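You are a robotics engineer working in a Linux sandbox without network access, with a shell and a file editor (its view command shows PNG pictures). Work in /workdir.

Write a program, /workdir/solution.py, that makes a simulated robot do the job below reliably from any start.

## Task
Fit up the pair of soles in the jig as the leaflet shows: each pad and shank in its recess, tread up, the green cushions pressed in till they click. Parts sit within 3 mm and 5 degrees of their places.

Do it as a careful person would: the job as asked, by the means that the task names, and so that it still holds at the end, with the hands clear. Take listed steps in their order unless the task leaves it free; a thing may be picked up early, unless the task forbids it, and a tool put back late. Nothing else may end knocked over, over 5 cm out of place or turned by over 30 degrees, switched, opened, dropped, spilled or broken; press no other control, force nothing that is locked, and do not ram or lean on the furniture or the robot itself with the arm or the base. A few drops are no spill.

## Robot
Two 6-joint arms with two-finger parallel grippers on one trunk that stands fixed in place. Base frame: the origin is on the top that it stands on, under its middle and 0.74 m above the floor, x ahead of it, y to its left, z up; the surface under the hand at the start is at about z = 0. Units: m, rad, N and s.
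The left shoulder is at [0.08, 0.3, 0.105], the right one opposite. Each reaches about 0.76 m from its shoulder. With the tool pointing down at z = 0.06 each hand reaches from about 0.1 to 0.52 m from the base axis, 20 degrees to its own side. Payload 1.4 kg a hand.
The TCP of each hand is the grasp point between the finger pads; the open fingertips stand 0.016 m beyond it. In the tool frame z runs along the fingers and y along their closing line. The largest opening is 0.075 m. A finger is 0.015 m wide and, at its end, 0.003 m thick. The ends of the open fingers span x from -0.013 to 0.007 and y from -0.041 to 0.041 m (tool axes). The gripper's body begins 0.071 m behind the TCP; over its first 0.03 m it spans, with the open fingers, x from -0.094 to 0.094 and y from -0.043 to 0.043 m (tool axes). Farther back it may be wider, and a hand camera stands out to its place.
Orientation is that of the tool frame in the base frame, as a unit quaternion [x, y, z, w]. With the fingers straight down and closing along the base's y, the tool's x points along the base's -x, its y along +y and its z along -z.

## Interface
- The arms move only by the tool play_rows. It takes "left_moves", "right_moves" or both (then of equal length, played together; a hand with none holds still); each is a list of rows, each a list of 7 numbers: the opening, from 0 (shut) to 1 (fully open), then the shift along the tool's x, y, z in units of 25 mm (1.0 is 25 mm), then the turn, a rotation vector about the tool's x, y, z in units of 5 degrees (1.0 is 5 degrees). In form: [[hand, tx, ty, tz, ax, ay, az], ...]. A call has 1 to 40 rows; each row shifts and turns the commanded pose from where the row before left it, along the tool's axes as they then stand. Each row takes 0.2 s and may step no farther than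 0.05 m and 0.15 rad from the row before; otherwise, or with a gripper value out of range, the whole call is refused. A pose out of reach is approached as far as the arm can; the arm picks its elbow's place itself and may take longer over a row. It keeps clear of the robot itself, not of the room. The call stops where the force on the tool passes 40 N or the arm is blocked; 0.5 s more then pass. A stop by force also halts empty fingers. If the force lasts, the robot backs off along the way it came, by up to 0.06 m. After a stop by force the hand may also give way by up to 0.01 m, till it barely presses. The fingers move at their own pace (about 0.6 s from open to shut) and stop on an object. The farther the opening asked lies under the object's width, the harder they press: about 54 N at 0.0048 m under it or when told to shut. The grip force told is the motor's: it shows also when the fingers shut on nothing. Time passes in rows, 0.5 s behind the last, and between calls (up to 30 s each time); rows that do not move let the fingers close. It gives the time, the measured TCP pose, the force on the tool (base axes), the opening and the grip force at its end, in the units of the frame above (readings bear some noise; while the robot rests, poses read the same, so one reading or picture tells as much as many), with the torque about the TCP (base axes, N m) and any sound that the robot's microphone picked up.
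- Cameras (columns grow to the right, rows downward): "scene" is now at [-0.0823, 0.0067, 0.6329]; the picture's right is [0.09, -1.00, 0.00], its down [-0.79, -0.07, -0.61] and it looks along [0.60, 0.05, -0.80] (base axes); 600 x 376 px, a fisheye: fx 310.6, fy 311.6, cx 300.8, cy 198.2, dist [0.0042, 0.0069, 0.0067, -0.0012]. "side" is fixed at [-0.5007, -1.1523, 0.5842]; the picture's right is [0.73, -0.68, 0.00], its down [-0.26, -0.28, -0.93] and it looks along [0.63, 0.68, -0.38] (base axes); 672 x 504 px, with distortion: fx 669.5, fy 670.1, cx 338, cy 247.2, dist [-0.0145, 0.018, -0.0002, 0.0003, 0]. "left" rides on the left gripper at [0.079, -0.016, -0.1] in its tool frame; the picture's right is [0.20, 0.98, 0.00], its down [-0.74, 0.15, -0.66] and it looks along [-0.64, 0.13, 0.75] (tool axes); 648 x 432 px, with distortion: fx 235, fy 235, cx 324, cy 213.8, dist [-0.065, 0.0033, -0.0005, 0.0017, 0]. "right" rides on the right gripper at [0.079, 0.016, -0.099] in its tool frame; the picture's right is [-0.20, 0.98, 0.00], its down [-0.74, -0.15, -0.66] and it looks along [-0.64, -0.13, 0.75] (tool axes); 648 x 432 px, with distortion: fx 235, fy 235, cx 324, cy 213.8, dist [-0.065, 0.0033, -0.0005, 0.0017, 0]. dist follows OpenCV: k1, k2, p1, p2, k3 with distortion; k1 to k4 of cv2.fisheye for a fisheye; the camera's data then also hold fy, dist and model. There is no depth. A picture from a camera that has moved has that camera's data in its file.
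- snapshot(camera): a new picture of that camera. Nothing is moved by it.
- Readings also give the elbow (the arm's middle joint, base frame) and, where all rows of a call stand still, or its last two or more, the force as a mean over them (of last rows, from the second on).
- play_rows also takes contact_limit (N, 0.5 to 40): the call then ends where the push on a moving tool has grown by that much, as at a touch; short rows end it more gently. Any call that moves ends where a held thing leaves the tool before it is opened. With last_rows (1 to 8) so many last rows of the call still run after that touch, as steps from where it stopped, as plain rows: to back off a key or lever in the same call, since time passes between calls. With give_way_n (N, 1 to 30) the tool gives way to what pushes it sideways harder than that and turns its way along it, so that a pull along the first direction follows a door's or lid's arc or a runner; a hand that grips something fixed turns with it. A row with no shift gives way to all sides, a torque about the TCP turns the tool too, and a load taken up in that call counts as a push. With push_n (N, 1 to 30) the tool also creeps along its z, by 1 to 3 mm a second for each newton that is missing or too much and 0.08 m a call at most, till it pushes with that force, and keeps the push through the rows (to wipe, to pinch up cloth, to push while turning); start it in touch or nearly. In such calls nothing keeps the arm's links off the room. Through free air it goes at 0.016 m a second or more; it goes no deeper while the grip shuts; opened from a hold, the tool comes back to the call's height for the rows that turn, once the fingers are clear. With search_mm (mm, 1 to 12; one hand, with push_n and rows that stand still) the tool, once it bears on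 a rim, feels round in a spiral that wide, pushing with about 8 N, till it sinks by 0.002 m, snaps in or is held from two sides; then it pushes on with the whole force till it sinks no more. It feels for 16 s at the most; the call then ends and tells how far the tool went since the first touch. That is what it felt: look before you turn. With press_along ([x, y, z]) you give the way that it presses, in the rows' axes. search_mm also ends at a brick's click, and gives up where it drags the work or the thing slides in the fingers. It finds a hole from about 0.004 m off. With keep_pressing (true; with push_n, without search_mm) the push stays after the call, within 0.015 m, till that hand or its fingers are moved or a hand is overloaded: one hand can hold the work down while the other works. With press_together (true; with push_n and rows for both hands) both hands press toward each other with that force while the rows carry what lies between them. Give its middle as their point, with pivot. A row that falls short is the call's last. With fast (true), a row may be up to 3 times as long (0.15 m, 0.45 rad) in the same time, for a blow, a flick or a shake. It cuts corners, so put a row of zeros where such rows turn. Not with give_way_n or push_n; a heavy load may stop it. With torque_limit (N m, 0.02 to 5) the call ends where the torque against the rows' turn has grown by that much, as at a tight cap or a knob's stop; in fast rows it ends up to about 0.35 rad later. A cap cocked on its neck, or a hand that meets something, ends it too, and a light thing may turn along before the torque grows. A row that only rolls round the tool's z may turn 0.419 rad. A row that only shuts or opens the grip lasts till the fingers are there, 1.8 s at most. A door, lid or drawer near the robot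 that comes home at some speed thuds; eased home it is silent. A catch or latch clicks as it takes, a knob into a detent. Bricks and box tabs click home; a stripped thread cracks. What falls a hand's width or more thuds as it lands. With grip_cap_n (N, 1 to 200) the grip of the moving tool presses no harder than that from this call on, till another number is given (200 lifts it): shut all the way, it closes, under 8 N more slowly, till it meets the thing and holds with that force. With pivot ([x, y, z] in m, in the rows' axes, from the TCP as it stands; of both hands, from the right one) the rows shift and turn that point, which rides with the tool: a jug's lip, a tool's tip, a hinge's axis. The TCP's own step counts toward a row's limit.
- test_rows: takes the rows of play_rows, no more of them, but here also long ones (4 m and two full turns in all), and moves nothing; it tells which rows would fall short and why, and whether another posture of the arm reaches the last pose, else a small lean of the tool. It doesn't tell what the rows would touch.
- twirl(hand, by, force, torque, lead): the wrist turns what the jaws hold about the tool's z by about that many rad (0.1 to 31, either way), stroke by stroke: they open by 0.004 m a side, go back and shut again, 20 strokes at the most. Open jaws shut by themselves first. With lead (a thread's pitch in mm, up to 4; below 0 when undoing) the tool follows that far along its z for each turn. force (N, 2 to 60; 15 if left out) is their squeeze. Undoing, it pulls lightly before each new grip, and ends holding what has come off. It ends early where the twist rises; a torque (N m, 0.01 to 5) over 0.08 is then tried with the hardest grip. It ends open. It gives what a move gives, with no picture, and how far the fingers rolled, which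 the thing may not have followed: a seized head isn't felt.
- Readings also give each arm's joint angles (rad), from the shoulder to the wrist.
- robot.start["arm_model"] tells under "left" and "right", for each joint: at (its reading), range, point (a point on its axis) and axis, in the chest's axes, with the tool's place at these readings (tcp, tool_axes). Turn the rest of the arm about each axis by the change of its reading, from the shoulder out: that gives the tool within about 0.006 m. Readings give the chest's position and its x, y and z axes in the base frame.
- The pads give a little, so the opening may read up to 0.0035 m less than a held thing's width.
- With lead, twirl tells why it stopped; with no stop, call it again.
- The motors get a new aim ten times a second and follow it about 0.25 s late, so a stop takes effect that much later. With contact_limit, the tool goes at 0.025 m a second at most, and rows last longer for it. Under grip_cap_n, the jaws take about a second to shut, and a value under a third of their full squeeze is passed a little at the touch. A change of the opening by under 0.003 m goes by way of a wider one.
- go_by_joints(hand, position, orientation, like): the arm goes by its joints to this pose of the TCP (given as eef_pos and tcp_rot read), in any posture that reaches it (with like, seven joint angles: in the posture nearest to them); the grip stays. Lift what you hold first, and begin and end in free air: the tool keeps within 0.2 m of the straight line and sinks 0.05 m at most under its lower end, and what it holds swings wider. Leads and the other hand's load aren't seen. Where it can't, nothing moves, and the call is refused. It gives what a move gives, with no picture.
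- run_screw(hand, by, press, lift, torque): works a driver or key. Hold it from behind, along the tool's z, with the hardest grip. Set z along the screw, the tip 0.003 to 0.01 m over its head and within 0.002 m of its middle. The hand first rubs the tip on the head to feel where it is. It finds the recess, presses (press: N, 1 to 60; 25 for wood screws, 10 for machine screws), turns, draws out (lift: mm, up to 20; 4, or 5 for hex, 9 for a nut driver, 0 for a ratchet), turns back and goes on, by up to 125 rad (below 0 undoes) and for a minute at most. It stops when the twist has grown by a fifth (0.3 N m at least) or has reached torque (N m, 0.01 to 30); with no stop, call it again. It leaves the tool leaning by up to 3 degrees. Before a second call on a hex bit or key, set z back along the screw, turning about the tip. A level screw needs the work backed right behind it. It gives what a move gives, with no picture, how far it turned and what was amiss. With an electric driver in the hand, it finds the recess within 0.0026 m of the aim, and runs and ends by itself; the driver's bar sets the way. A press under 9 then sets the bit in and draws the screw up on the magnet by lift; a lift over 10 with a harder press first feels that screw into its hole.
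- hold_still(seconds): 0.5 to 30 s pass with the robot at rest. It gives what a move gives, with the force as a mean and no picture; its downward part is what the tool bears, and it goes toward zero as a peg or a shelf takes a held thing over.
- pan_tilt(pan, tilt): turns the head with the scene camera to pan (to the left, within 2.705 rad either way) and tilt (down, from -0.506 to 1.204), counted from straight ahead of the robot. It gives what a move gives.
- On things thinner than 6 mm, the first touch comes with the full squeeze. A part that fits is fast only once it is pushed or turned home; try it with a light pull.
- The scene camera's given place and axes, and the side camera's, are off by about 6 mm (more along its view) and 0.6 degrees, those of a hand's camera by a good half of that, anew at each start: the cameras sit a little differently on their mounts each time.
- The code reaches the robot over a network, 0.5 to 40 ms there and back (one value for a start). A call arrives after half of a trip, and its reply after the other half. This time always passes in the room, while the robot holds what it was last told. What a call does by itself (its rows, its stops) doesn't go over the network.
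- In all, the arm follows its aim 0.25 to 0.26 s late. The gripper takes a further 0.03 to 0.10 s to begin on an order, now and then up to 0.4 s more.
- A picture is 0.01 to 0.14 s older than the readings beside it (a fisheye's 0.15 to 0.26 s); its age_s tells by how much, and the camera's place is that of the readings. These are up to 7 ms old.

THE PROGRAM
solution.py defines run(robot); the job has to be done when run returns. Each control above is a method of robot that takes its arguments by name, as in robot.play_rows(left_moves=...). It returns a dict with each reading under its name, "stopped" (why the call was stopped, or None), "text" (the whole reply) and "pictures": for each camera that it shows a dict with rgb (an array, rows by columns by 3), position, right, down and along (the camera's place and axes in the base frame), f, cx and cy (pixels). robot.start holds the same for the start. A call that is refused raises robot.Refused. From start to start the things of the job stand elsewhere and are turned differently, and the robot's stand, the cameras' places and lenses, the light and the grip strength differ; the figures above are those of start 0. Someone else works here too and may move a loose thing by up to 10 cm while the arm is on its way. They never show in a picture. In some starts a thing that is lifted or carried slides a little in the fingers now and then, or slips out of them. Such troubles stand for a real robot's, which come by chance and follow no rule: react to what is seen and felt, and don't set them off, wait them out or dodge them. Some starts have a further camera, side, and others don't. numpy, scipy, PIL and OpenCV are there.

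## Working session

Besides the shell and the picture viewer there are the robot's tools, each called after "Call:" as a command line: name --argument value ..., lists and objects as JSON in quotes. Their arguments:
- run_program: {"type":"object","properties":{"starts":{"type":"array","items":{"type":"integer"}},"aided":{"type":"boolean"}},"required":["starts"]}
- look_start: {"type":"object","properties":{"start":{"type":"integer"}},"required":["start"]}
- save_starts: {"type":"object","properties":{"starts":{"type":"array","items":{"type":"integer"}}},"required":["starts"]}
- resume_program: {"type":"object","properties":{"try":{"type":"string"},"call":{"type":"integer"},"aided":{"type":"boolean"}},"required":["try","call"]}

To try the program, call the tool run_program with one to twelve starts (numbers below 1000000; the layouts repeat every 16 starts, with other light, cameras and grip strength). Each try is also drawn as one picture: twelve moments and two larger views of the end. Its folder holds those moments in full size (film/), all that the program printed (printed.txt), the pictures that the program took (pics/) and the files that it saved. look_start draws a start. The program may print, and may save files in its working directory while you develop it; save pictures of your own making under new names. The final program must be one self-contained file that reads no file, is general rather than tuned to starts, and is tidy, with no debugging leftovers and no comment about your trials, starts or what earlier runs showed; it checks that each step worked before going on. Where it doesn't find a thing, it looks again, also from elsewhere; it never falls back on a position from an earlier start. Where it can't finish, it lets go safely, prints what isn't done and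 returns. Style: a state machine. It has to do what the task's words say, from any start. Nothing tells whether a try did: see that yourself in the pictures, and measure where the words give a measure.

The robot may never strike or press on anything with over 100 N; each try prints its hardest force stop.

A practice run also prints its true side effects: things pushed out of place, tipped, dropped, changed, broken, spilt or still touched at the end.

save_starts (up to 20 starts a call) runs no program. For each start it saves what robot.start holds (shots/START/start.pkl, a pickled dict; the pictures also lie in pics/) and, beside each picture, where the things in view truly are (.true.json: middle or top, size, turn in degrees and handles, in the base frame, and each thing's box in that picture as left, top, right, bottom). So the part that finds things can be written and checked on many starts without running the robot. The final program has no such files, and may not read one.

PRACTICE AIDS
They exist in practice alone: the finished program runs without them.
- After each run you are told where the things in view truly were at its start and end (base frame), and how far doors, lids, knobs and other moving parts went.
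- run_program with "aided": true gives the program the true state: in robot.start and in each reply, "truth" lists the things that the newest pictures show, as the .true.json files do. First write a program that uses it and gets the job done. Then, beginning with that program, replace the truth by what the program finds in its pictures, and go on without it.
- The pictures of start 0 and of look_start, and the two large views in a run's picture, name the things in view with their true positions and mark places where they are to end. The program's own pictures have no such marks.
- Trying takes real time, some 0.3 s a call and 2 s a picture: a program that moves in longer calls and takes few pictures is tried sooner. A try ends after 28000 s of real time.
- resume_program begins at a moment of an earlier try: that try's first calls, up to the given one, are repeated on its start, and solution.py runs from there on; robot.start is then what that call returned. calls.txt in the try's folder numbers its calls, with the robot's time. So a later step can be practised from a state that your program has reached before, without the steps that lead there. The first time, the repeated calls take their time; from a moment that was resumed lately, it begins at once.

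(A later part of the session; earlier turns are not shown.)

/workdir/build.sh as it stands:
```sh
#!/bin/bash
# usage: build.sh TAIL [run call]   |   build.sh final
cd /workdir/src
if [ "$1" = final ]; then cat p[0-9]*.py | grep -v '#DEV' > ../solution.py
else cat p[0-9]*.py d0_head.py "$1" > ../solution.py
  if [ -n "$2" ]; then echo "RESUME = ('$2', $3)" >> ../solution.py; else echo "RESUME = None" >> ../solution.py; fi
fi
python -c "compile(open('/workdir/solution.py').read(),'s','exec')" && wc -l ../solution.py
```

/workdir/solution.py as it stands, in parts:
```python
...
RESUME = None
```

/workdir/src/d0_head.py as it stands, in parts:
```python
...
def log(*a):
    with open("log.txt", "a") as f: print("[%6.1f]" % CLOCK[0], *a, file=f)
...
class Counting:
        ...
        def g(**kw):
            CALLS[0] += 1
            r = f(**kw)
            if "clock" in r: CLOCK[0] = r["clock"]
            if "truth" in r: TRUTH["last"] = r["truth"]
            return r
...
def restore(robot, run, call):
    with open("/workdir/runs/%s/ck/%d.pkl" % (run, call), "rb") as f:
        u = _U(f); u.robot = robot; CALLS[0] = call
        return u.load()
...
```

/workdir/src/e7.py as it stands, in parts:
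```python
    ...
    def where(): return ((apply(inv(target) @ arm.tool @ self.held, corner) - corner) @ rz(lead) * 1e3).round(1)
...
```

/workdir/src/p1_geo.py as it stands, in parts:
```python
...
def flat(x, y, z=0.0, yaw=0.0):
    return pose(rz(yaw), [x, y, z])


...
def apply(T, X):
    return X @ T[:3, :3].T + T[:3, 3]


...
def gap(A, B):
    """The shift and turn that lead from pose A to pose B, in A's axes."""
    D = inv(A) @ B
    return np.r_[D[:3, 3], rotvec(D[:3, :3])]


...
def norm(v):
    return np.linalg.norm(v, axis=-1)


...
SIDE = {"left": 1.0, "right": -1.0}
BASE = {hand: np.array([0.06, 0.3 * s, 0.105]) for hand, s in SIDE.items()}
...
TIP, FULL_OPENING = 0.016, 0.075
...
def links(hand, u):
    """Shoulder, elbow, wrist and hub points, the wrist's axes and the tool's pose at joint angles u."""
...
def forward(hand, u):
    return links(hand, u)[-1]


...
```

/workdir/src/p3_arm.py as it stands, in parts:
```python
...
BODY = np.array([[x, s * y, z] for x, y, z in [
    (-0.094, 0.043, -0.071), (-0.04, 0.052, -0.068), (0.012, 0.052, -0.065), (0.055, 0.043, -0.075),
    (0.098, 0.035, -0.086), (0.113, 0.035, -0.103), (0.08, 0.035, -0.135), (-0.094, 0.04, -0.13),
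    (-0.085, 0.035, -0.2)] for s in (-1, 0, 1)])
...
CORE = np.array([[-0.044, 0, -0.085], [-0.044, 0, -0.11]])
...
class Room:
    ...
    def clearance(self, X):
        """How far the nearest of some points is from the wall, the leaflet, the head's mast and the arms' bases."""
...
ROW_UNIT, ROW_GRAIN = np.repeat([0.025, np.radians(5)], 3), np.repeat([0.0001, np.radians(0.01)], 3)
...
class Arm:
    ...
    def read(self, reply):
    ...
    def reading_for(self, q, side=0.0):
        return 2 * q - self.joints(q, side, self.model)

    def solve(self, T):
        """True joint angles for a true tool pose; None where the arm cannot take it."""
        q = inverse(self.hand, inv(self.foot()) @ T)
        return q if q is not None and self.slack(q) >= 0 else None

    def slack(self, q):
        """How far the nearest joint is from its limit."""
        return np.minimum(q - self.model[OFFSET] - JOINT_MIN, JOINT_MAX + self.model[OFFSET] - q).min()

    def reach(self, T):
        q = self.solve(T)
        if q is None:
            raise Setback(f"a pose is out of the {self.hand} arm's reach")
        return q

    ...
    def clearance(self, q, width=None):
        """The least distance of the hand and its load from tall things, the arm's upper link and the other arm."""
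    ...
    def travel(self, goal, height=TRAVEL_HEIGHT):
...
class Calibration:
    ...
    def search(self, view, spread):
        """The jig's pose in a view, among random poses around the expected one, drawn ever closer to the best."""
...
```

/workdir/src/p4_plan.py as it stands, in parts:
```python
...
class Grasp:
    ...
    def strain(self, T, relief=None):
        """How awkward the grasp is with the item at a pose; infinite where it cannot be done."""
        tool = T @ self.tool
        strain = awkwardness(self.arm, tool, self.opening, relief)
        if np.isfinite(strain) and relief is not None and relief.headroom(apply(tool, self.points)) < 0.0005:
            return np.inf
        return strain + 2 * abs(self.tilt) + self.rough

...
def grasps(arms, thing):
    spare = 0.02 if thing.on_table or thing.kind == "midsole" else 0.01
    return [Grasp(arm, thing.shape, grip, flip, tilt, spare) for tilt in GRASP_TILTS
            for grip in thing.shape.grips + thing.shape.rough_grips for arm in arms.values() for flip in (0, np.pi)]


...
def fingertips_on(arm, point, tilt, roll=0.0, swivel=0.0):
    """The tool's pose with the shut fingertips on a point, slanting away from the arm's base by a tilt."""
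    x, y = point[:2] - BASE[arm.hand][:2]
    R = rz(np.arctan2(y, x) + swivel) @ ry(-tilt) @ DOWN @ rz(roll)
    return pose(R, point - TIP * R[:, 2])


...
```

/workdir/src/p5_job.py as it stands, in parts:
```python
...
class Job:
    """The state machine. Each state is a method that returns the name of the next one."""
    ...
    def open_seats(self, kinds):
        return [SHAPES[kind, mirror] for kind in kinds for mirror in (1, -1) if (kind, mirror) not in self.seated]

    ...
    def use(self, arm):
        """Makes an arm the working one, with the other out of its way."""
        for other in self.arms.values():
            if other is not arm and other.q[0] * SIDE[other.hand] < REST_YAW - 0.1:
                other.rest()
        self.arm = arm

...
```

```bash
cd /workdir && cat > src/e14.py <<'EOF'
def run(robot):
    robot = Counting(robot)
    job, state = restore(robot, *RESUME)
    thing, relief = job.thing, job.relief()
    T = flat(0.079, 0.180, 0, np.radians(34))
    G = sorted(grasps(job.arms, thing), key=lambda g: g.strain(thing.pose, relief) + g.strain(T, relief))
    job.grasp, job.target = G[0], T
    log("TEST", G[0].arm.hand, np.degrees(G[0].tilt), G[0].strain(T, relief))
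    wanted = job.wanted
    job.wanted = lambda: ["heel pad"] if job.open_seats(["heel pad"]) else []
    job.inspect = lambda: "finish"
    job.run("pick")
EOF
./build.sh e14.py 036_start206 684
```

```text
2235 ../solution.py
```

Call:
resume_program --try "036_start206" --call 684 --aided true

```text
start 206: the program crashed; ended at 913 s after 0 calls; force stops 0; side effects: none; picture: runs/037_start206/film.png
truly, at the start (base frame, m): right midsole middle [0.37, 0.024, 0.012], turned -88.0 degrees; heel pad middle [0.398, -0.656, 0.006], turned -107.0 degrees; shank middle [0.438, 0.208, 0.005], turned 146.0 degrees; right outer pad middle [0.397, -0.574, 0.006], turned -110.0 degrees; right inner pad middle [0.181, -0.022, 0.006], turned -145.0 degrees; right toe pad middle [0.41, 0.33, 0.006], turned -83.0 degrees; left midsole middle [0.348, -0.383, 0.012], turned -86.0 degrees; heel pad middle [0.159, 0.171, 0.006], turned 36.0 degrees; shank middle [0.392, -0.487, 0.005], turned -62.0 degrees; left outer pad middle [0.626, 0.179, 0.006], turned -46.0 degrees; left inner pad middle [0.514, -0.649, 0.006], turned 148.0 degrees; left toe pad middle [0.585, -0.481, 0.006], turned 44.0 degrees; heel cushion middle [0.359, 0.197, 0.005], turned -93.0 degrees; heel cushion middle [0.287, -0.551, 0.005], turned -115.0 degrees
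truly, at the end (base frame, m): right midsole middle [0.369, -0.115, 0.022], turned -90.0 degrees; heel pad middle [0.263, -0.229, 0.036], turned -90.0 degrees; shank middle [0.356, -0.109, 0.035], turned -90.0 degrees; right outer pad middle [0.415, -0.091, 0.036], turned -91.0 degrees; right inner pad middle [0.427, -0.14, 0.036], turned -89.0 degrees; right toe pad middle [0.41, 0.33, 0.006], turned -83.0 degrees; left midsole middle [0.369, -0.226, 0.022], turned -90.0 degrees; heel pad middle [0.159, 0.171, 0.006], turned 36.0 degrees; shank middle [0.357, -0.232, 0.035], turned -90.0 degrees; left outer pad middle [0.416, -0.25, 0.036], turned -90.0 degrees; left inner pad middle [0.514, -0.649, 0.006], turned 148.0 degrees; left toe pad middle [0.472, -0.224, 0.036], turned -90.0 degrees; heel cushion middle [0.309, -0.113, 0.035], turned -94.0 degrees; heel cushion middle [0.309, -0.229, 0.035], turned -115.0 degrees
Traceback (most recent call last):
  File "solution.py", line 2234, in run
    job.run("pick")
    ~~~~~~~^^^^^^^^
  File "solution.py", line 1531, in run
    checkpoint(self, state)  #DEV
    ~~~~~~~~~~^^^^^^^^^^^^^
  File "solution.py", line 2211, in checkpoint
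    with open("ck/%d.pkl" % CALLS[0], "wb") as f: _P(f, 4).dump((job, state))
                                                  ~~~~~~~~~~~~~^^^^^^^^^^^^^^
AttributeError: Can't get local object 'run.<locals>.<lambda>'
```

```bash
cd /workdir; grep -v "pic\|in step\|settle" $(ls -d runs/037*)/log.txt | cut -c1-200 | head -70
```

```text
[   0.0] TEST left 20.0 2.0006001234446185
```

```bash
cd /workdir && python3 - <<'EOF'
p='src/e14.py'; s=open(p).read()
s=s.replace('''    wanted = job.wanted
    job.wanted = lambda:''','''    Job.wanted = lambda job:''').replace("job.inspect = lambda:","Job.inspect = lambda job:")
open(p,'w').write(s)
EOF
./build.sh e14.py 036_start206 684
```

```text
2234 ../solution.py
```

Call:
resume_program --try "036_start206" --call 684 --aided true

```text
start 206: the program ran to its end; ended at 1015 s after 86 calls; force stops 0; side effects: none; picture: runs/038_start206/film.png
truly, at the start (base frame, m): right midsole middle [0.37, 0.024, 0.012], turned -88.0 degrees; heel pad middle [0.398, -0.656, 0.006], turned -107.0 degrees; shank middle [0.438, 0.208, 0.005], turned 146.0 degrees; right outer pad middle [0.397, -0.574, 0.006], turned -110.0 degrees; right inner pad middle [0.181, -0.022, 0.006], turned -145.0 degrees; right toe pad middle [0.41, 0.33, 0.006], turned -83.0 degrees; left midsole middle [0.348, -0.383, 0.012], turned -86.0 degrees; heel pad middle [0.159, 0.171, 0.006], turned 36.0 degrees; shank middle [0.392, -0.487, 0.005], turned -62.0 degrees; left outer pad middle [0.626, 0.179, 0.006], turned -46.0 degrees; left inner pad middle [0.514, -0.649, 0.006], turned 148.0 degrees; left toe pad middle [0.585, -0.481, 0.006], turned 44.0 degrees; heel cushion middle [0.359, 0.197, 0.005], turned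 -93.0 degrees; heel cushion middle [0.287, -0.551, 0.005], turned -115.0 degrees
truly, at the end (base frame, m): right midsole middle [0.369, -0.114, 0.022], turned -90.0 degrees; heel pad middle [0.263, -0.229, 0.036], turned -90.0 degrees; shank middle [0.356, -0.108, 0.035], turned -90.0 degrees; right outer pad middle [0.415, -0.09, 0.036], turned -90.0 degrees; right inner pad middle [0.427, -0.138, 0.036], turned -89.0 degrees; right toe pad middle [0.41, 0.33, 0.006], turned -83.0 degrees; left midsole middle [0.369, -0.226, 0.022], turned -90.0 degrees; heel pad middle [0.262, -0.112, 0.036], turned -90.0 degrees; shank middle [0.357, -0.232, 0.035], turned -90.0 degrees; left outer pad middle [0.416, -0.25, 0.036], turned -90.0 degrees; left inner pad middle [0.514, -0.649, 0.006], turned 148.0 degrees; left toe pad middle [0.472, -0.224, 0.036], turned -90.0 degrees; heel cushion middle [0.309, -0.112, 0.035], turned -94.0 degrees; heel cushion middle [0.309, -0.229, 0.035], turned -115.0 degrees
set_down: the left arm would come too near to the robot
not done: right toe pad not in place, left inner pad not in place
```

```bash
cd /workdir; grep -v "pic\|in step\|settle" $(ls -d runs/038*)/log.txt | cut -c1-200 | head -70
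```

```text
[   0.0] TEST left 20.0 2.0006001234446185
[ 919.1]    match right heel pad 0.96 1.0 [0.1588 0.1702 0.    ] 35.7 [ 0.3 -0.2 -0.   0.  -0.  -2.2]
[ 921.5]    rest [ 0.3 -0.6  0.8]
[ 923.0]    width 35.1 of 36.4 [ 0.2  0.6 -0.8  1.2  0.1  0.9]
[ 924.5]    held 0.91 0.59 1 [-0.2 -0.1  0.   0.   0.   0.9] ([0.154, 0.166, 0.036], 36.0, 1, [0.03, 0.042]) 0.03033877632676622
[ 924.5] CK 695 set_down right heel pad
[ 928.8]    rehearsal: left hand would fall short: row 1, 2, 8, 15 (row 1: the arm would meet the robot's body; short by 0.01 m and 0.017 rad; another posture of the arm reaches the last pose)
[ 928.8] SETBACK set_down the left arm would come too near to the robot
[ 928.8] CK 701 recover right heel pad
[ 929.6] CK 703 set_aside right heel pad
[ 929.6] CK 703 set_down right heel pad
[ 940.7]    down at [0.1579 0.1415 0.0004]
[ 943.9] CK 712 find right heel pad
[ 948.3]    match right heel pad 0.98 1.0 [0.1573 0.1422 0.    ] 159.7 [ 0.8 -0.5  0.   0.  -0.   0.4]
[ 948.3] CK 718 plan right heel pad
[ 948.3] plan right heel pad ('right', np.float64(20.0), True, array([ 0.264, -0.113]))
[ 964.8]    match right heel pad 0.96 1.0 [ 0.1582  0.1425 -0.    ] 159.5 [-0.8 -0.6 -0.   0.  -0.  -3.9]
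[ 967.1]    rest [-0.8 -0.   0.1]
[ 968.5]    width 35.0 of 36.4 [ 0.7 -0.3  0.2  2.6  0.1  1.7]
[ 970.1]    held 0.93 0.59 1 [-0.2  0.1 -0.   0.  -0.  -2.2] ([0.163, 0.142, 0.038], 160.0, 0, [0.032, 0.043]) 0.03199269273821664
[ 970.1] CK 734 place right heel pad
[ 978.0]    place 0.96 0.65 [ 0.5 -0.7  0.4  0.5  0.  -3.3]
[ 991.4] LEAD 285
[ 991.4]    place 0.96 0.62 [-1.   0.  -0.7  0.1  0.   9.6]
[ 991.4] TRIAL right heel pad [ -0.6  -0.2   0.2  -4.7   7.2 -18.6] ([0.262, -0.112, 0.036], -90.0, 1, [0.03, 0.042])
[ 994.7] CK 750 press right heel pad
[ 999.0]    place 0.93 0.64 [ 0.  -0.7  0.1  0.4  0.   4.1]
[1001.9]    press 6 [1.9, 2.6, 8.6] [ 1.1  0.6 -0.3 -5.1 10.5 -0.9] ([0.262, -0.112, 0.035], -90.0, 0, [0.03, 0.041])
[1003.3]    press 12 [1.9, 0.1, 10.8] [ 1.2  1.   0.   1.1 11.7  0.4] ([0.262, -0.112, 0.035], -90.0, 0, [0.03, 0.041])
[1006.7] CK 761 check right heel pad
[1006.7]    place 0.98 0.42 [ 0.2 -0.4 -0.1  0.1 -0.   4.3]
[1006.7]    sits right heel pad 0.8 1.0 ([0.262, -0.112, 0.036], -90.0, 0, [0.03, 0.041])
[1006.7] CK 762 choose right heel pad
[1006.7] CK 762 inspect None
[1015.0] END ['right toe pad not in place', 'left inner pad not in place']
```

```bash
cd /workdir && cat > src/e15.py <<'EOF'
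def run(robot):
    robot = Counting(robot)
    job, state = restore(robot, *RESUME)
    rnd = np.random.default_rng(1); out = []
    for hand, count, (x0, x1), (y0, y1) in (("left", 700, (0.02, 0.2), (0.08, 0.5)), ("right", 400, (0.03, 0.17), (0.05, 0.25))):
        arm = job.arms[hand]; job.use(arm)
        arm.travel(arm.reach(fingertips_on(arm, np.array([0.24, 0.15, 0.15]), 0.19)))
        n = 0
        while n < count:
            P = np.array([rnd.uniform(x0, x1), rnd.uniform(y0, y1), rnd.choice([0.003, 0.003, 0.035, 0.06])])
            T = fingertips_on(arm, P, rnd.uniform(-0.6, 0.95), rnd.uniform(-1.9, 1.9), rnd.uniform(-0.7, 0.7))
            q = arm.solve(T); opening = float(rnd.choice([0.0, 0.75]))
            if q is None or arm.slack(q) < 0.03 or apply(T, BODY)[:, 2].min() < 0.011: continue
            c = arm.clearance(q, opening * FULL_OPENING)
            if not -0.01 < c < 0.06: continue
            out_q = arm.solve(flat(*(0.08 * (P - BASE[hand])[:2] / norm((P - BASE[hand])[:2]) * (1 if hand == "left" else 0)), 0.08) @ T)
            if out_q is None: continue
            path = [arm.q + (out_q - arm.q) * k / 5 for k in range(1, 6)] + [out_q + (q - out_q) * k / 3 for k in (1, 2, 3)]
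            us = [arm.reading_for(p) for p in path]
            poses = [arm.commanded] + [forward(hand, u) for u in us]
            rows = [[opening, *map(float, gap(A, B) / ROW_UNIT)] for A, B in zip(poses, poses[1:])]
            try: text = robot.test_rows(**{hand + "_moves": rows})["text"]
            except robot.Refused as why: text = "REFUSED " + str(why)
            out.append(dict(hand=hand, u=us[-1], q=q, P=P, opening=opening, c=c, text=text)); n += 1
        pickle.dump(out, open("samples.pkl", "wb"))
EOF
./build.sh e15.py 036_start206 684
```

```text
2248 ../solution.py
```

Call:
resume_program --try "036_start206" --call 684 --aided true

```text
start 206: the program crashed; ended at 936 s after 706 calls; force stops 0; side effects: none; picture: runs/039_start206/film.png
truly, at the start (base frame, m): right midsole middle [0.37, 0.024, 0.012], turned -88.0 degrees; heel pad middle [0.398, -0.656, 0.006], turned -107.0 degrees; shank middle [0.438, 0.208, 0.005], turned 146.0 degrees; right outer pad middle [0.397, -0.574, 0.006], turned -110.0 degrees; right inner pad middle [0.181, -0.022, 0.006], turned -145.0 degrees; right toe pad middle [0.41, 0.33, 0.006], turned -83.0 degrees; left midsole middle [0.348, -0.383, 0.012], turned -86.0 degrees; heel pad middle [0.159, 0.171, 0.006], turned 36.0 degrees; shank middle [0.392, -0.487, 0.005], turned -62.0 degrees; left outer pad middle [0.626, 0.179, 0.006], turned -46.0 degrees; left inner pad middle [0.514, -0.649, 0.006], turned 148.0 degrees; left toe pad middle [0.585, -0.481, 0.006], turned 44.0 degrees; heel cushion middle [0.359, 0.197, 0.005], turned -93.0 degrees; heel cushion middle [0.287, -0.551, 0.005], turned -115.0 degrees
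truly, at the end (base frame, m): right midsole middle [0.369, -0.115, 0.022], turned -90.0 degrees; heel pad middle [0.263, -0.229, 0.036], turned -90.0 degrees; shank middle [0.356, -0.109, 0.035], turned -90.0 degrees; right outer pad middle [0.415, -0.091, 0.036], turned -91.0 degrees; right inner pad middle [0.427, -0.14, 0.036], turned -89.0 degrees; right toe pad middle [0.41, 0.33, 0.006], turned -83.0 degrees; left midsole middle [0.369, -0.226, 0.022], turned -90.0 degrees; heel pad middle [0.159, 0.171, 0.006], turned 36.0 degrees; shank middle [0.357, -0.232, 0.035], turned -90.0 degrees; left outer pad middle [0.416, -0.25, 0.036], turned -90.0 degrees; left inner pad middle [0.514, -0.649, 0.006], turned 148.0 degrees; left toe pad middle [0.472, -0.224, 0.036], turned -90.0 degrees; heel cushion middle [0.309, -0.113, 0.035], turned -94.0 degrees; heel cushion middle [0.309, -0.229, 0.035], turned -115.0 degrees
Traceback (most recent call last):
  File "solution.py", line 2229, in run
    arm.travel(arm.reach(fingertips_on(arm, np.array([0.24, 0.15, 0.15]), 0.19)))
               ~~~~~~~~~^^^^^^^^^^^^^^^^^^^^^^^^^^^^^^^^^^^^^^^^^^^^^^^^^^^^^^^^
  File "solution.py", line 823, in reach
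    raise Setback(f"a pose is out of the {self.hand} arm's reach")
<run_path>.Setback: a pose is out of the right arm's reach
```

```bash
cd /workdir/dev && cat > w38.py <<'EOF'
from ld import *
import re
D=pickle.load(open(glob.glob('/workdir/runs/039*/samples.pkl')[0],'rb'))
for d in D:
    m=re.search(r'fall short: row ([\d, ]+) \(row \d+: ([^;]*); short by ([\d.]+)',d['text'])
    d['rows']=[int(x) for x in m.group(1).split(',')] if m else []
    d['bad']=8 in d['rows']; d['why']=m.group(2) if m else ''
if __name__=='__main__':
    import collections
    print(collections.Counter((d['hand'],d['why'],d['bad'],d['text'][:7]=='REFUSED') for d in D))
    for hand in SIDE:
        for lo in np.arange(-0.01,0.06,0.01):
            s=[d['bad'] for d in D if d['hand']==hand and lo<=d['c']<lo+0.01]; print(hand,round(lo,2),len(s),sum(s))
        for d in [d for d in D if d['hand']==hand and d['bad'] and d['c']>0.015][:45]:
            T=forward(hand,d['u']); print('  ',d['P'].round(3),d['u'].round(2),d['opening'],round(d['c'],3),d['rows'],apply(T,CORE)[0].round(3))
EOF
python3 w38.py
```

```text
Counter({('left', '', False, False): 477, ('left', "the arm would meet the robot's body", True, False): 217, ('left', "the arm would meet the robot's body", False, False): 6})
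left -0.01 133 69
left 0.0 143 71
left 0.01 115 31
left 0.02 119 24
left 0.03 82 19
left 0.04 61 3
left 0.05 47 0
   [0.04  0.165 0.003] [-1.59 -0.21  2.45  0.96 -0.03 -0.7 ] 0.0 0.027 [5, 7, 8] [0.055 0.114 0.105]
   [0.072 0.484 0.003] [ 0.99 -0.6   2.78  0.57  0.38  0.93] 0.0 0.026 [8] [0.124 0.452 0.093]
   [0.07  0.102 0.035] [-1.99 -0.63  2.61  0.79  0.18  1.3 ] 0.75 0.039 [5, 6, 7, 8] [0.005 0.139 0.133]
   [0.075 0.095 0.003] [-1.67 -0.64  2.72  0.55  0.32 -1.11] 0.75 0.034 [7, 8] [0.067 0.118 0.118]
   [0.098 0.406 0.003] [ 1.77 -0.14  2.47  1.13 -0.03 -1.37] 0.0 0.024 [8] [0.032 0.451 0.094]
   [0.066 0.121 0.003] [-1.76 -0.5   2.6   0.78 -0.09  1.23] 0.0 0.042 [5, 6, 7, 8] [0.019 0.13  0.115]
   [0.119 0.118 0.003] [-1.67 -0.68  2.75  0.58  0.16  0.86] 0.0 0.03 [8] [0.055 0.13  0.108]
   [0.03  0.423 0.003] [ 2.13 -0.25  2.47  1.08  0.05 -1.5 ] 0.75 0.031 [8] [-0.029  0.435  0.108]
   [0.062 0.09  0.003] [-1.42 -0.18  2.4   0.76 -0.06 -0.86] 0.0 0.027 [6, 7, 8] [0.089 0.072 0.113]
   [0.037 0.089 0.035] [-1.15 -0.82  2.83  0.46 -0.53 -0.82] 0.75 0.019 [6, 7, 8] [0.09  0.133 0.124]
   [0.028 0.409 0.003] [ 1.74 -0.02  2.36  1.06 -0.01  0.55] 0.0 0.016 [8] [0.028 0.489 0.09 ]
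   [0.031 0.159 0.003] [-1.61 -0.29  2.48  1.02  0.03 -1.4 ] 0.75 0.037 [5, 8] [0.055 0.132 0.109]
   [0.093 0.462 0.003] [ 1.6  -0.6   2.66  0.78  0.07 -1.21] 0.75 0.028 [8] [0.05  0.462 0.114]
   [0.116 0.212 0.003] [-0.84 -0.22  2.5   1.12  0.07 -1.17] 0.0 0.018 [8] [0.164 0.193 0.099]
   [0.12  0.195 0.003] [-1.34 -0.11  2.42  1.12 -0.12  1.15] 0.0 0.037 [8] [0.09  0.134 0.098]
   [0.047 0.419 0.003] [1.47 0.09 2.31 1.1  0.05 0.59] 0.0 0.037 [8] [0.076 0.498 0.082]
   [0.135 0.435 0.003] [ 0.91 -0.6   2.65  0.87 -0.06  1.28] 0.0 0.018 [8] [0.155 0.416 0.111]
   [0.086 0.176 0.003] [-1.3  -0.2   2.45  1.08  0.1  -1.24] 0.75 0.036 [8] [0.113 0.14  0.105]
   [0.026 0.092 0.003] [-1.66 -0.71  2.78  0.5  -0.4   1.27] 0.0 0.035 [5, 6, 7, 8] [0.014 0.13  0.116]
   [0.041 0.137 0.003] [-1.97 -0.29  2.47  0.89 -0.03  0.98] 0.0 0.04 [5, 6, 7, 8] [-0.017  0.126  0.111]
   [0.084 0.17  0.003] [-1.21 -0.08  2.39  1.08 -0.   -1.05] 0.0 0.047 [8] [0.125 0.129 0.097]
   [0.058 0.111 0.035] [-1.46 -0.24  2.3   0.94 -0.08 -0.53] 0.0 0.029 [7, 8] [0.077 0.077 0.144]
   [0.076 0.122 0.003] [-1.96 -0.6   2.7   0.67  0.19  0.82] 0.75 0.033 [6, 7, 8] [0.011 0.137 0.108]
   [0.074 0.418 0.035] [ 1.92 -0.34  2.42  1.2  -0.03 -1.24] 0.75 0.026 [8] [0.01  0.445 0.134]
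   [0.053 0.101 0.003] [-1.41 -0.54  2.66  0.62 -0.08 -1.14] 0.75 0.029 [6, 7, 8] [0.083 0.116 0.111]
   [0.033 0.083 0.003] [-1.6  -0.77  2.84  0.45 -0.43  1.54] 0.0 0.026 [5, 6, 7, 8] [0.021 0.136 0.109]
   [0.07  0.151 0.035] [-1.92 -0.62  2.53  1.05  0.02  1.31] 0.75 0.019 [8] [0.012 0.163 0.142]
   [0.063 0.17  0.003] [-2.03 -0.27  2.5   1.07  0.01  1.36] 0.0 0.025 [5, 6, 7, 8] [-0.008  0.16   0.103]
   [0.059 0.474 0.003] [ 1.25 -0.64  2.72  0.73  0.13  1.33] 0.0 0.019 [8] [0.099 0.451 0.103]
   [0.071 0.118 0.06 ] [-1.92 -0.39  2.33  1.04  0.13  0.84] 0.75 0.019 [5, 6, 7, 8] [0.004 0.113 0.164]
   [0.12  0.418 0.003] [ 1.45 -0.23  2.47  1.01  0.01 -1.04] 0.0 0.037 [8] [0.08  0.471 0.103]
   [0.082 0.421 0.003] [ 1.81 -0.36  2.54  1.03  0.   -1.28] 0.0 0.021 [8] [0.024 0.447 0.106]
   [0.031 0.126 0.003] [-2.01 -0.27  2.46  0.82  0.01  0.76] 0.75 0.018 [4, 5, 6, 7, 8] [-0.027  0.115  0.112]
   [0.088 0.434 0.003] [ 1.67 -0.31  2.5   0.96  0.03 -1.04] 0.0 0.038 [8] [0.041 0.471 0.108]
   [0.049 0.118 0.003] [-1.92 -0.29  2.48  0.81  0.01  0.91] 0.0 0.025 [5, 6, 7, 8] [-0.008  0.11   0.112]
   [0.054 0.089 0.003] [-1.5  -0.18  2.39  0.73 -0.06 -0.63] 0.0 0.015 [5, 6, 7, 8] [0.072 0.064 0.115]
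   [0.079 0.173 0.035] [-1.71 -0.25  2.35  1.17 -0.07  0.85] 0.0 0.025 [8] [0.03  0.126 0.135]
   [0.061 0.168 0.06 ] [-2.19 -0.64  2.46  1.15  0.2   0.71] 0.0 0.016 [8] [-0.009  0.176  0.162]
   [0.097 0.145 0.003] [-1.67 -0.31  2.49  0.94 -0.03  1.21] 0.75 0.038 [8] [0.041 0.124 0.109]
   [0.048 0.126 0.003] [-2.02 -0.39  2.56  0.74  0.15  0.57] 0.75 0.024 [4, 5, 6, 7, 8] [-0.013  0.122  0.111]
   [0.057 0.102 0.035] [-1.4  -0.28  2.34  1.   -0.04 -1.43] 0.75 0.02 [5, 6, 7, 8] [0.091 0.099 0.142]
   [0.03  0.106 0.003] [-1.81 -0.62  2.69  0.59 -0.2   0.97] 0.0 0.037 [5, 6, 7, 8] [0.002 0.126 0.12 ]
   [0.061 0.096 0.035] [-1.82 -0.3   2.35  1.03 -0.03  1.73] 0.0 0.026 [5, 6, 7, 8] [0.008 0.11  0.143]
   [0.061 0.407 0.003] [ 1.49 -0.15  2.44  1.05 -0.07  0.75] 0.75 0.02 [8] [0.08  0.471 0.097]
   [0.058 0.148 0.003] [-1.82 -0.3   2.48  0.88 -0.03  0.63] 0.0 0.018 [5, 6, 7, 8] [0.01  0.117 0.111]
right -0.01 0 0
right 0.0 0 0
right 0.01 0 0
right 0.02 0 0
right 0.03 0 0
right 0.04 0 0
right 0.05 0 0
```

```bash
cd /workdir/dev && cat > w39.py <<'EOF'
from w38 import *
from scipy.optimize import minimize
Ts=np.array([forward('left',d['u']) for d in D]); bad=np.array([d['bad'] for d in D]); L=[links('left',d['u']) for d in D]
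sh=np.array([l[0] for l in L]); el=np.array([l[1] for l in L])
def seg(X,a,b):
    a=np.broadcast_to(a,(len(X),3))[:,None]; b=np.broadcast_to(b,(len(X),3))[:,None]
    t=np.clip(((X-a)*(b-a)).sum(-1)/((b-a)**2).sum(-1),0,1)
    return norm(X-a-t[...,None]*(b-a)).min(1)
def pts(C): return np.einsum('nij,kj->nki',Ts[:,:3,:3],C)+Ts[:,None,:3,3]
B=BASE['left']; core=pts(CORE)
old=np.array([seg(core,sh,el)-0.103,norm(core).min(1)-0.127,seg(core,B*[1,1,0],B)-0.112])
for k in range(3):
    for lo in np.arange(-0.01,0.04,0.01):
        s=(old.argmin(0)==k)&(old[k]>=lo)&(old[k]<lo+0.01); print(k,round(lo,2),s.sum(),bad[s].sum(),end=' | ')
    print()
def terms(p):
    x0,z0,z1,r0,r1,r2,half,h,r3,cz,ch=p
    C=pts(np.linspace([x0,0,z0],[x0,0,z1],4))
    return np.array([seg(C,sh,el)-r0,seg(C,np.array([0,0,cz]),np.array([0,0,cz+ch+1e-4]))-r1,seg(C,B*[1,1,0],B)-r2,seg(C,np.array([B[0],B[1]-half,h]),np.array([B[0],B[1]+half,h]))-r3])
def loss(p,s):
    m=terms(p).min(0); return np.logaddexp(0,np.where(bad,m,-m)/s).sum()
best=None
for seed in range(4):
    p=np.array([-0.044,-0.085,-0.11,0.1,0.125,0.105,0.08,0,0.125,0,0.02])+np.random.default_rng(seed).normal(0,0.006,11)*(seed>0)
    for s in (0.004,0.002,0.001): p=minimize(loss,p,args=(s,),method='Powell').x
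    m=terms(p).min(0); print(p.round(3),((m<0)!=bad).sum(),loss(p,0.001).round(1),np.bincount(terms(p).argmin(0)[bad]), 'worst',m[bad].max().round(4),m[~bad].min().round(4))
# with the present core, only a plate term added
def t2(p):
    half,h,r=p; return seg(core,np.array([B[0],B[1]-half,h]),np.array([B[0],B[1]+half,h]))-r
def l2(p,s):
    m=np.minimum(t2(p[:3]),(old+p[3:,None]).min(0)); return np.logaddexp(0,np.where(bad,m,-m)/s).sum()
p=np.array([0.08,0,0.125,0,0,0])
for s in (0.004,0.002,0.001): p=minimize(l2,p,args=(s,),method='Powell').x
m=np.minimum(t2(p[:3]),(old+p[3:,None]).min(0)); print(p.round(4),((m<0)!=bad).sum(),m[bad].max(),m[~bad].min())
EOF
python3 w39.py
```

```text
0 -0.01 8 6 | 0 0.0 34 25 | 0 0.01 58 31 | 0 0.02 57 29 | 0 0.03 65 24 | 
1 -0.01 0 0 | 1 0.0 4 4 | 1 0.01 8 7 | 1 0.02 8 7 | 1 0.03 27 17 | 
2 -0.01 0 0 | 2 0.0 0 0 | 2 0.01 0 0 | 2 0.02 0 0 | 2 0.03 0 0 | 
[ -0.013  -0.059   0.661   0.112   0.135 -12.208   0.076   0.038   0.102   0.07   -0.   ] 74 620.8 [ 36  65   0 116] worst 0.0427 -0.0146
[ -0.012  -0.064   0.653   0.111   0.135 -18.082   0.073  -0.003   0.13    0.076   0.001] 86 592.2 [ 43  63   0 111] worst 0.0386 -0.0148
[-0.013 -0.056  0.662 -4.477  0.135  0.13   0.077  0.036  0.103  0.068  0.   ] 74 624.0 [  0  65  37 115] worst 0.0441 -0.0141
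[-0.011 -0.058  5.038  0.112  0.141 -3.824  0.073  0.035  0.105  0.048  0.02 ] 72 668.3 [ 37  65   0 115] worst 0.0415 -0.0189
[ 3.3286 -0.0587  0.1766 -0.0188  0.      0.    ] 185 0.06496235115811874 -0.02762676149080881
```

```bash
cd /workdir/dev && cat > w40.py <<'EOF'
from w38 import *
from scipy.optimize import minimize, differential_evolution
Ts=np.array([forward('left',d['u']) for d in D]); bad=np.array([d['bad'] for d in D]); L=[links('left',d['u']) for d in D]
sh=np.array([l[0] for l in L]); el=np.array([l[1] for l in L]); U=np.array([d['u'] for d in D]); OP=np.array([d['opening'] for d in D])
def seg(X,a,b):
    a=np.broadcast_to(a,(len(X),3))[:,None]; b=np.broadcast_to(b,(len(X),3))[:,None]
    t=np.clip(((X-a)*(b-a)).sum(-1)/((b-a)**2).sum(-1),0,1)
    return norm(X-a-t[...,None]*(b-a)).min(1)
def pts(C): return np.einsum('nij,kj->nki',Ts[:,:3,:3],C)+Ts[:,None,:3,3]
B=BASE['left']; core=pts(CORE)
def boxd(X,hx,hy,top): return norm(np.maximum(np.abs(X-[B[0],B[1],top-1])-[hx,hy,1],0)).min(1)
if __name__=='__main__':
    far=norm(core[:,0,:2])>0.21; print(far.sum(),bad[far].sum())
    for lo in np.arange(-2.2,2.2,0.4):
        s=(U[:,0]>=lo)&(U[:,0]<lo+.4); print(round(lo,1),s.sum(),bad[s].sum(),end=' | ')
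    print()
    def m1(p): 
        C=pts(np.linspace(p[0:3],p[3:6],5)); return boxd(C,*p[6:9])-p[9]
    def f(p):
        m=m1(p)[far]; return np.minimum(np.logaddexp(0,np.where(bad[far],m,-m)/0.002),5).sum()
    for seed in range(3):
        r=differential_evolution(f,[(-.12,.12),(-.06,.06),(-.2,.02)]*2+[(0,.08),(0,.14),(-.05,.15),(0.01,.15)],seed=seed,maxiter=250,popsize=12,tol=1e-3)
        m=m1(r.x)[far]; print(r.x.round(3),round(r.fun,1),((m<0)&~bad[far]).sum(),((m>0)&bad[far]).sum())
EOF
time python3 w40.py
```

```text
441 101
-2.2 46 40 | -1.8 107 52 | -1.4 119 26 | -1.0 81 13 | -0.6 31 7 | -0.2 12 4 | 0.2 32 10 | 0.6 60 10 | 1.0 100 16 | 1.4 70 23 | 1.8 36 13 | 
[-0.022 -0.005 -0.047 -0.045  0.006 -0.14   0.     0.037  0.05   0.125] 145.6 15 31
[-0.045  0.007 -0.141 -0.022 -0.005 -0.047  0.     0.037  0.05   0.125] 145.6 15 31
[-0.045  0.007 -0.141 -0.022 -0.005 -0.047  0.     0.037  0.05   0.125] 145.6 16 31
real	1m40.365s
user	1m42.061s
sys	0m0.169s
```

```bash
cd /workdir/dev && cat > w41.py <<'EOF'
from w40 import *
G=np.array(list(itertools.product(np.arange(-0.1,0.121,0.02),np.arange(-0.06,0.061,0.02),np.arange(-0.2,0.021,0.02))))
X=pts(G)
def segs(a,b):
    a=np.broadcast_to(a,(len(X),3))[:,None]; b=np.broadcast_to(b,(len(X),3))[:,None]
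    t=np.clip(((X-a)*(b-a)).sum(-1)/(((b-a)**2).sum(-1)+1e-12),0,1)
    return norm(X-a-t[...,None]*(b-a))
prims={'upper':segs(sh,el),'column':segs(B*[1,1,0],B),'shoulder':segs(sh,sh)}
for h in (0,0.04,0.08,0.12,0.16): prims['mast%.2f'%h]=segs(np.zeros(3),np.array([0,0,h]))
for hx,hy,top in itertools.product((0,0.02,0.036),(0.03,0.06,0.08,0.1),(0,0.03,0.06,0.1)):
    prims['box %s %s %s'%(hx,hy,top)]=norm(np.maximum(np.abs(X-[B[0],B[1],top-1])-[hx,hy,1],0))
left=bad.copy()
for it in range(7):
    best=[]
    for n,Dm in prims.items():
        thr=np.sort(Dm[~bad],0)[3]; hit=(Dm[left]<thr).sum(0); k=hit.argmax(); best.append((hit[k],n,k,thr[k]))
    best.sort(key=lambda b:-b[0]); h,n,k,t=best[0]; print(left.sum(),[(int(b[0]),b[1],G[b[2]].round(2).tolist(),round(float(b[3]),3)) for b in best[:3]])
    left&=~(prims[n][:,k]<t)
for i in np.flatnonzero(left)[:25]: print(D[i]['P'].round(3),U[i].round(2),D[i]['rows'],round(D[i]['c'],3),D[i]['text'][-130:])
EOF
time python3 w41.py
```

```text
217 [(85, 'box 0 0.08 0.03', [-0.02, 0.0, -0.04], 0.096), (74, 'box 0 0.1 0.06', [-0.02, 0.0, -0.04], 0.068), (73, 'box 0 0.06 0.03', [-0.02, 0.0, -0.04], 0.108)]
132 [(62, 'mast0.00', [0.0, 0.02, -0.02], 0.153), (58, 'mast0.04', [-0.02, 0.0, -0.02], 0.123), (52, 'mast0.08', [0.0, 0.02, -0.08], 0.152)]
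70 [(24, 'column', [0.08, -0.02, -0.12], 0.079), (22, 'upper', [0.06, -0.02, -0.14], 0.068), (20, 'shoulder', [0.06, -0.02, -0.14], 0.068)]
46 [(17, 'box 0.036 0.03 0.1', [-0.02, 0.0, -0.04], 0.087), (15, 'upper', [-0.02, -0.02, -0.06], 0.097), (15, 'column', [-0.02, -0.02, -0.06], 0.116)]
29 [(6, 'mast0.12', [-0.04, 0.02, -0.12], 0.127), (6, 'mast0.16', [-0.04, 0.06, -0.14], 0.129), (6, 'box 0 0.06 0.06', [0.0, -0.04, -0.04], 0.066)]
23 [(6, 'box 0 0.1 0.03', [-0.04, 0.0, -0.08], 0.102), (6, 'box 0.02 0.06 0.06', [0.0, -0.04, -0.04], 0.058), (6, 'box 0.02 0.08 0.03', [-0.04, 0.0, -0.08], 0.107)]
17 [(6, 'box 0.02 0.06 0.06', [0.0, -0.04, -0.04], 0.058), (6, 'box 0.036 0.06 0.06', [-0.06, -0.02, -0.06], 0.086), (5, 'box 0 0.03 0', [-0.02, -0.06, -0.02], 0.096)]
[0.113 0.157 0.06 ] [-0.86 -1.    2.61  1.01 -0.16 -0.93] [8] 0.007 d; no clear posture reaches the last pose from here; it does with the tool turned by [0.0, 0.227, -0.122] rad about the base axes)
[0.183 0.101 0.035] [-1.14 -0.84  2.78  0.35  0.1  -0.09] [8] 0.012 ; no clear posture reaches the last pose from here; it does with the tool turned by [0.087, 0.209, -0.14] rad about the base axes)
[0.197 0.337 0.003] [ 0.64 -0.58  2.65  1.03 -0.01 -1.69] [8] -0.004 ; no clear posture reaches the last pose from here; it does with the tool turned by [-0.262, 0.0, -0.017] rad about the base axes)
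[0.195 0.311 0.003] [-0.23 -0.51  2.62  1.06 -0.03  1.65] [8] -0.003 ad; no clear posture reaches the last pose from here; it does with the tool turned by [0.087, 0.244, 0.0] rad about the base axes)
[0.105 0.168 0.06 ] [-0.84 -0.82  2.53  1.11 -0.17 -0.92] [8] 0.009  no clear posture reaches the last pose from here; it does with the tool turned by [0.175, 0.192, -0.052] rad about the base axes)
[0.071 0.118 0.06 ] [-1.92 -0.39  2.33  1.04  0.13  0.84] [5, 6, 7, 8] 0.019 , 8 (row 5: the arm would meet the robot's body; short by 0.005 m and 0.035 rad; another posture of the arm reaches the last pose)
[0.031 0.17  0.06 ] [-1.97 -0.4   2.31  1.16 -0.04  0.36] [5, 6, 7, 8] -0.002 7, 8 (row 5: the arm would meet the robot's body; short by 0.03 m and 0.192 rad; another posture of the arm reaches the last pose)
[0.177 0.39  0.035] [ 0.7  -0.26  2.34  1.05 -0.03  0.1 ] [8] -0.006 ; no clear posture reaches the last pose from here; it does with the tool turned by [-0.209, -0.157, 0.0] rad about the base axes)
[0.082 0.171 0.035] [-1.31 -0.36  2.4   1.16  0.07 -1.11] [8] 0.031  no clear posture reaches the last pose from here; it does with the tool turned by [0.506, -0.105, 0.017] rad about the base axes)
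[0.146 0.151 0.003] [-0.29 -0.8   2.89  0.68 -0.55 -0.81] [8] -0.006  no clear posture reaches the last pose from here; it does with the tool turned by [-0.227, 0.07, -0.087] rad about the base axes)
[0.173 0.212 0.06 ] [-0.16 -0.8   2.53  1.1  -0.23 -0.79] [8] 0.007  no clear posture reaches the last pose from here; it does with the tool turned by [-0.14, 0.209, -0.105] rad about the base axes)
real	0m12.518s
user	0m9.152s
sys	0m3.543s
```

```bash
cd /workdir/dev && cat > w42.py <<'EOF'
from w40 import *
use=np.array([not d['rows'] or d['rows'][0]>=6 for d in D]); bad=np.array([bool(d['rows']) for d in D]); print(use.sum(),bad[use].sum())
def terms(p):
    xa,za,xb,zb,r0,r1,cz,r2,half,h,r3,rc,ch=p
    C=pts(np.linspace([xa,0,za],[xb,0,zb],5)); cam=pts(np.array([[0.075,-0.016,-0.12]]))
    return np.array([seg(C,sh,el)-r0,seg(C,np.array([0,0,cz]),np.array([0,0,cz+abs(ch)+1e-4]))-r1,seg(C,B*[1,1,0],B)-r2,seg(C,np.array([B[0],B[1]-half,h]),np.array([B[0],B[1]+half,h]))-r3,seg(cam,B*[1,1,0],B+[0,0,0.05])-rc])[:,use]
b=bad[use]
def loss(p,s):
    m=terms(p).min(0); return np.minimum(np.logaddexp(0,np.where(b,m,-m)/s),8).sum()
for seed in range(4):
    p=np.array([-0.02,-0.04,-0.045,-0.14,0.097,0.125,0.04,0.116,0.08,0.03,0.096,0.075,0.05])+np.random.default_rng(seed).normal(0,0.003,13)*(seed>0)
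    for s in (0.003,0.0015,0.001): p=minimize(loss,p,args=(s,),method='L-BFGS-B',options=dict(eps=1e-5)).x
    m=terms(p).min(0); print(p.round(3),((m<0)&~b).sum(),((m>0)&b).sum(),loss(p,0.001).round(1),np.bincount(terms(p).argmin(0)[b]), 'worst',np.sort(m[b])[-4:].round(4),m[~b].min().round(4))
EOF
time python3 w42.py
```

```text
639 162
[-0.025 -0.033 -0.015 -0.056  0.1    0.121  0.025  0.129  0.081  0.034  0.095  0.078  0.035] 25 25 170.4 [ 0 18 27 86 31] worst [0.0049 0.0049 0.0057 0.0143] -0.0121
[-0.025 -0.032 -0.017 -0.056  0.112  0.121  0.025  0.125  0.08   0.036  0.095  0.078  0.034] 27 25 177.5 [25 18  1 87 31] worst [0.0052 0.0058 0.0065 0.0143] -0.0123
[-0.024 -0.033 -0.017 -0.056  0.112  0.121  0.025  0.12   0.08   0.035  0.095  0.078  0.035] 27 25 177.6 [26 18  0 87 31] worst [0.0052 0.0058 0.0064 0.0143] -0.0123
[-0.025 -0.032 -0.015 -0.056  0.099  0.121  0.022  0.129  0.081  0.033  0.095  0.078  0.037] 25 25 170.4 [ 0 18 27 86 31] worst [0.0049 0.005  0.0056 0.0143] -0.0121
real	1m25.002s
user	1m53.724s
sys	0m0.203s
```

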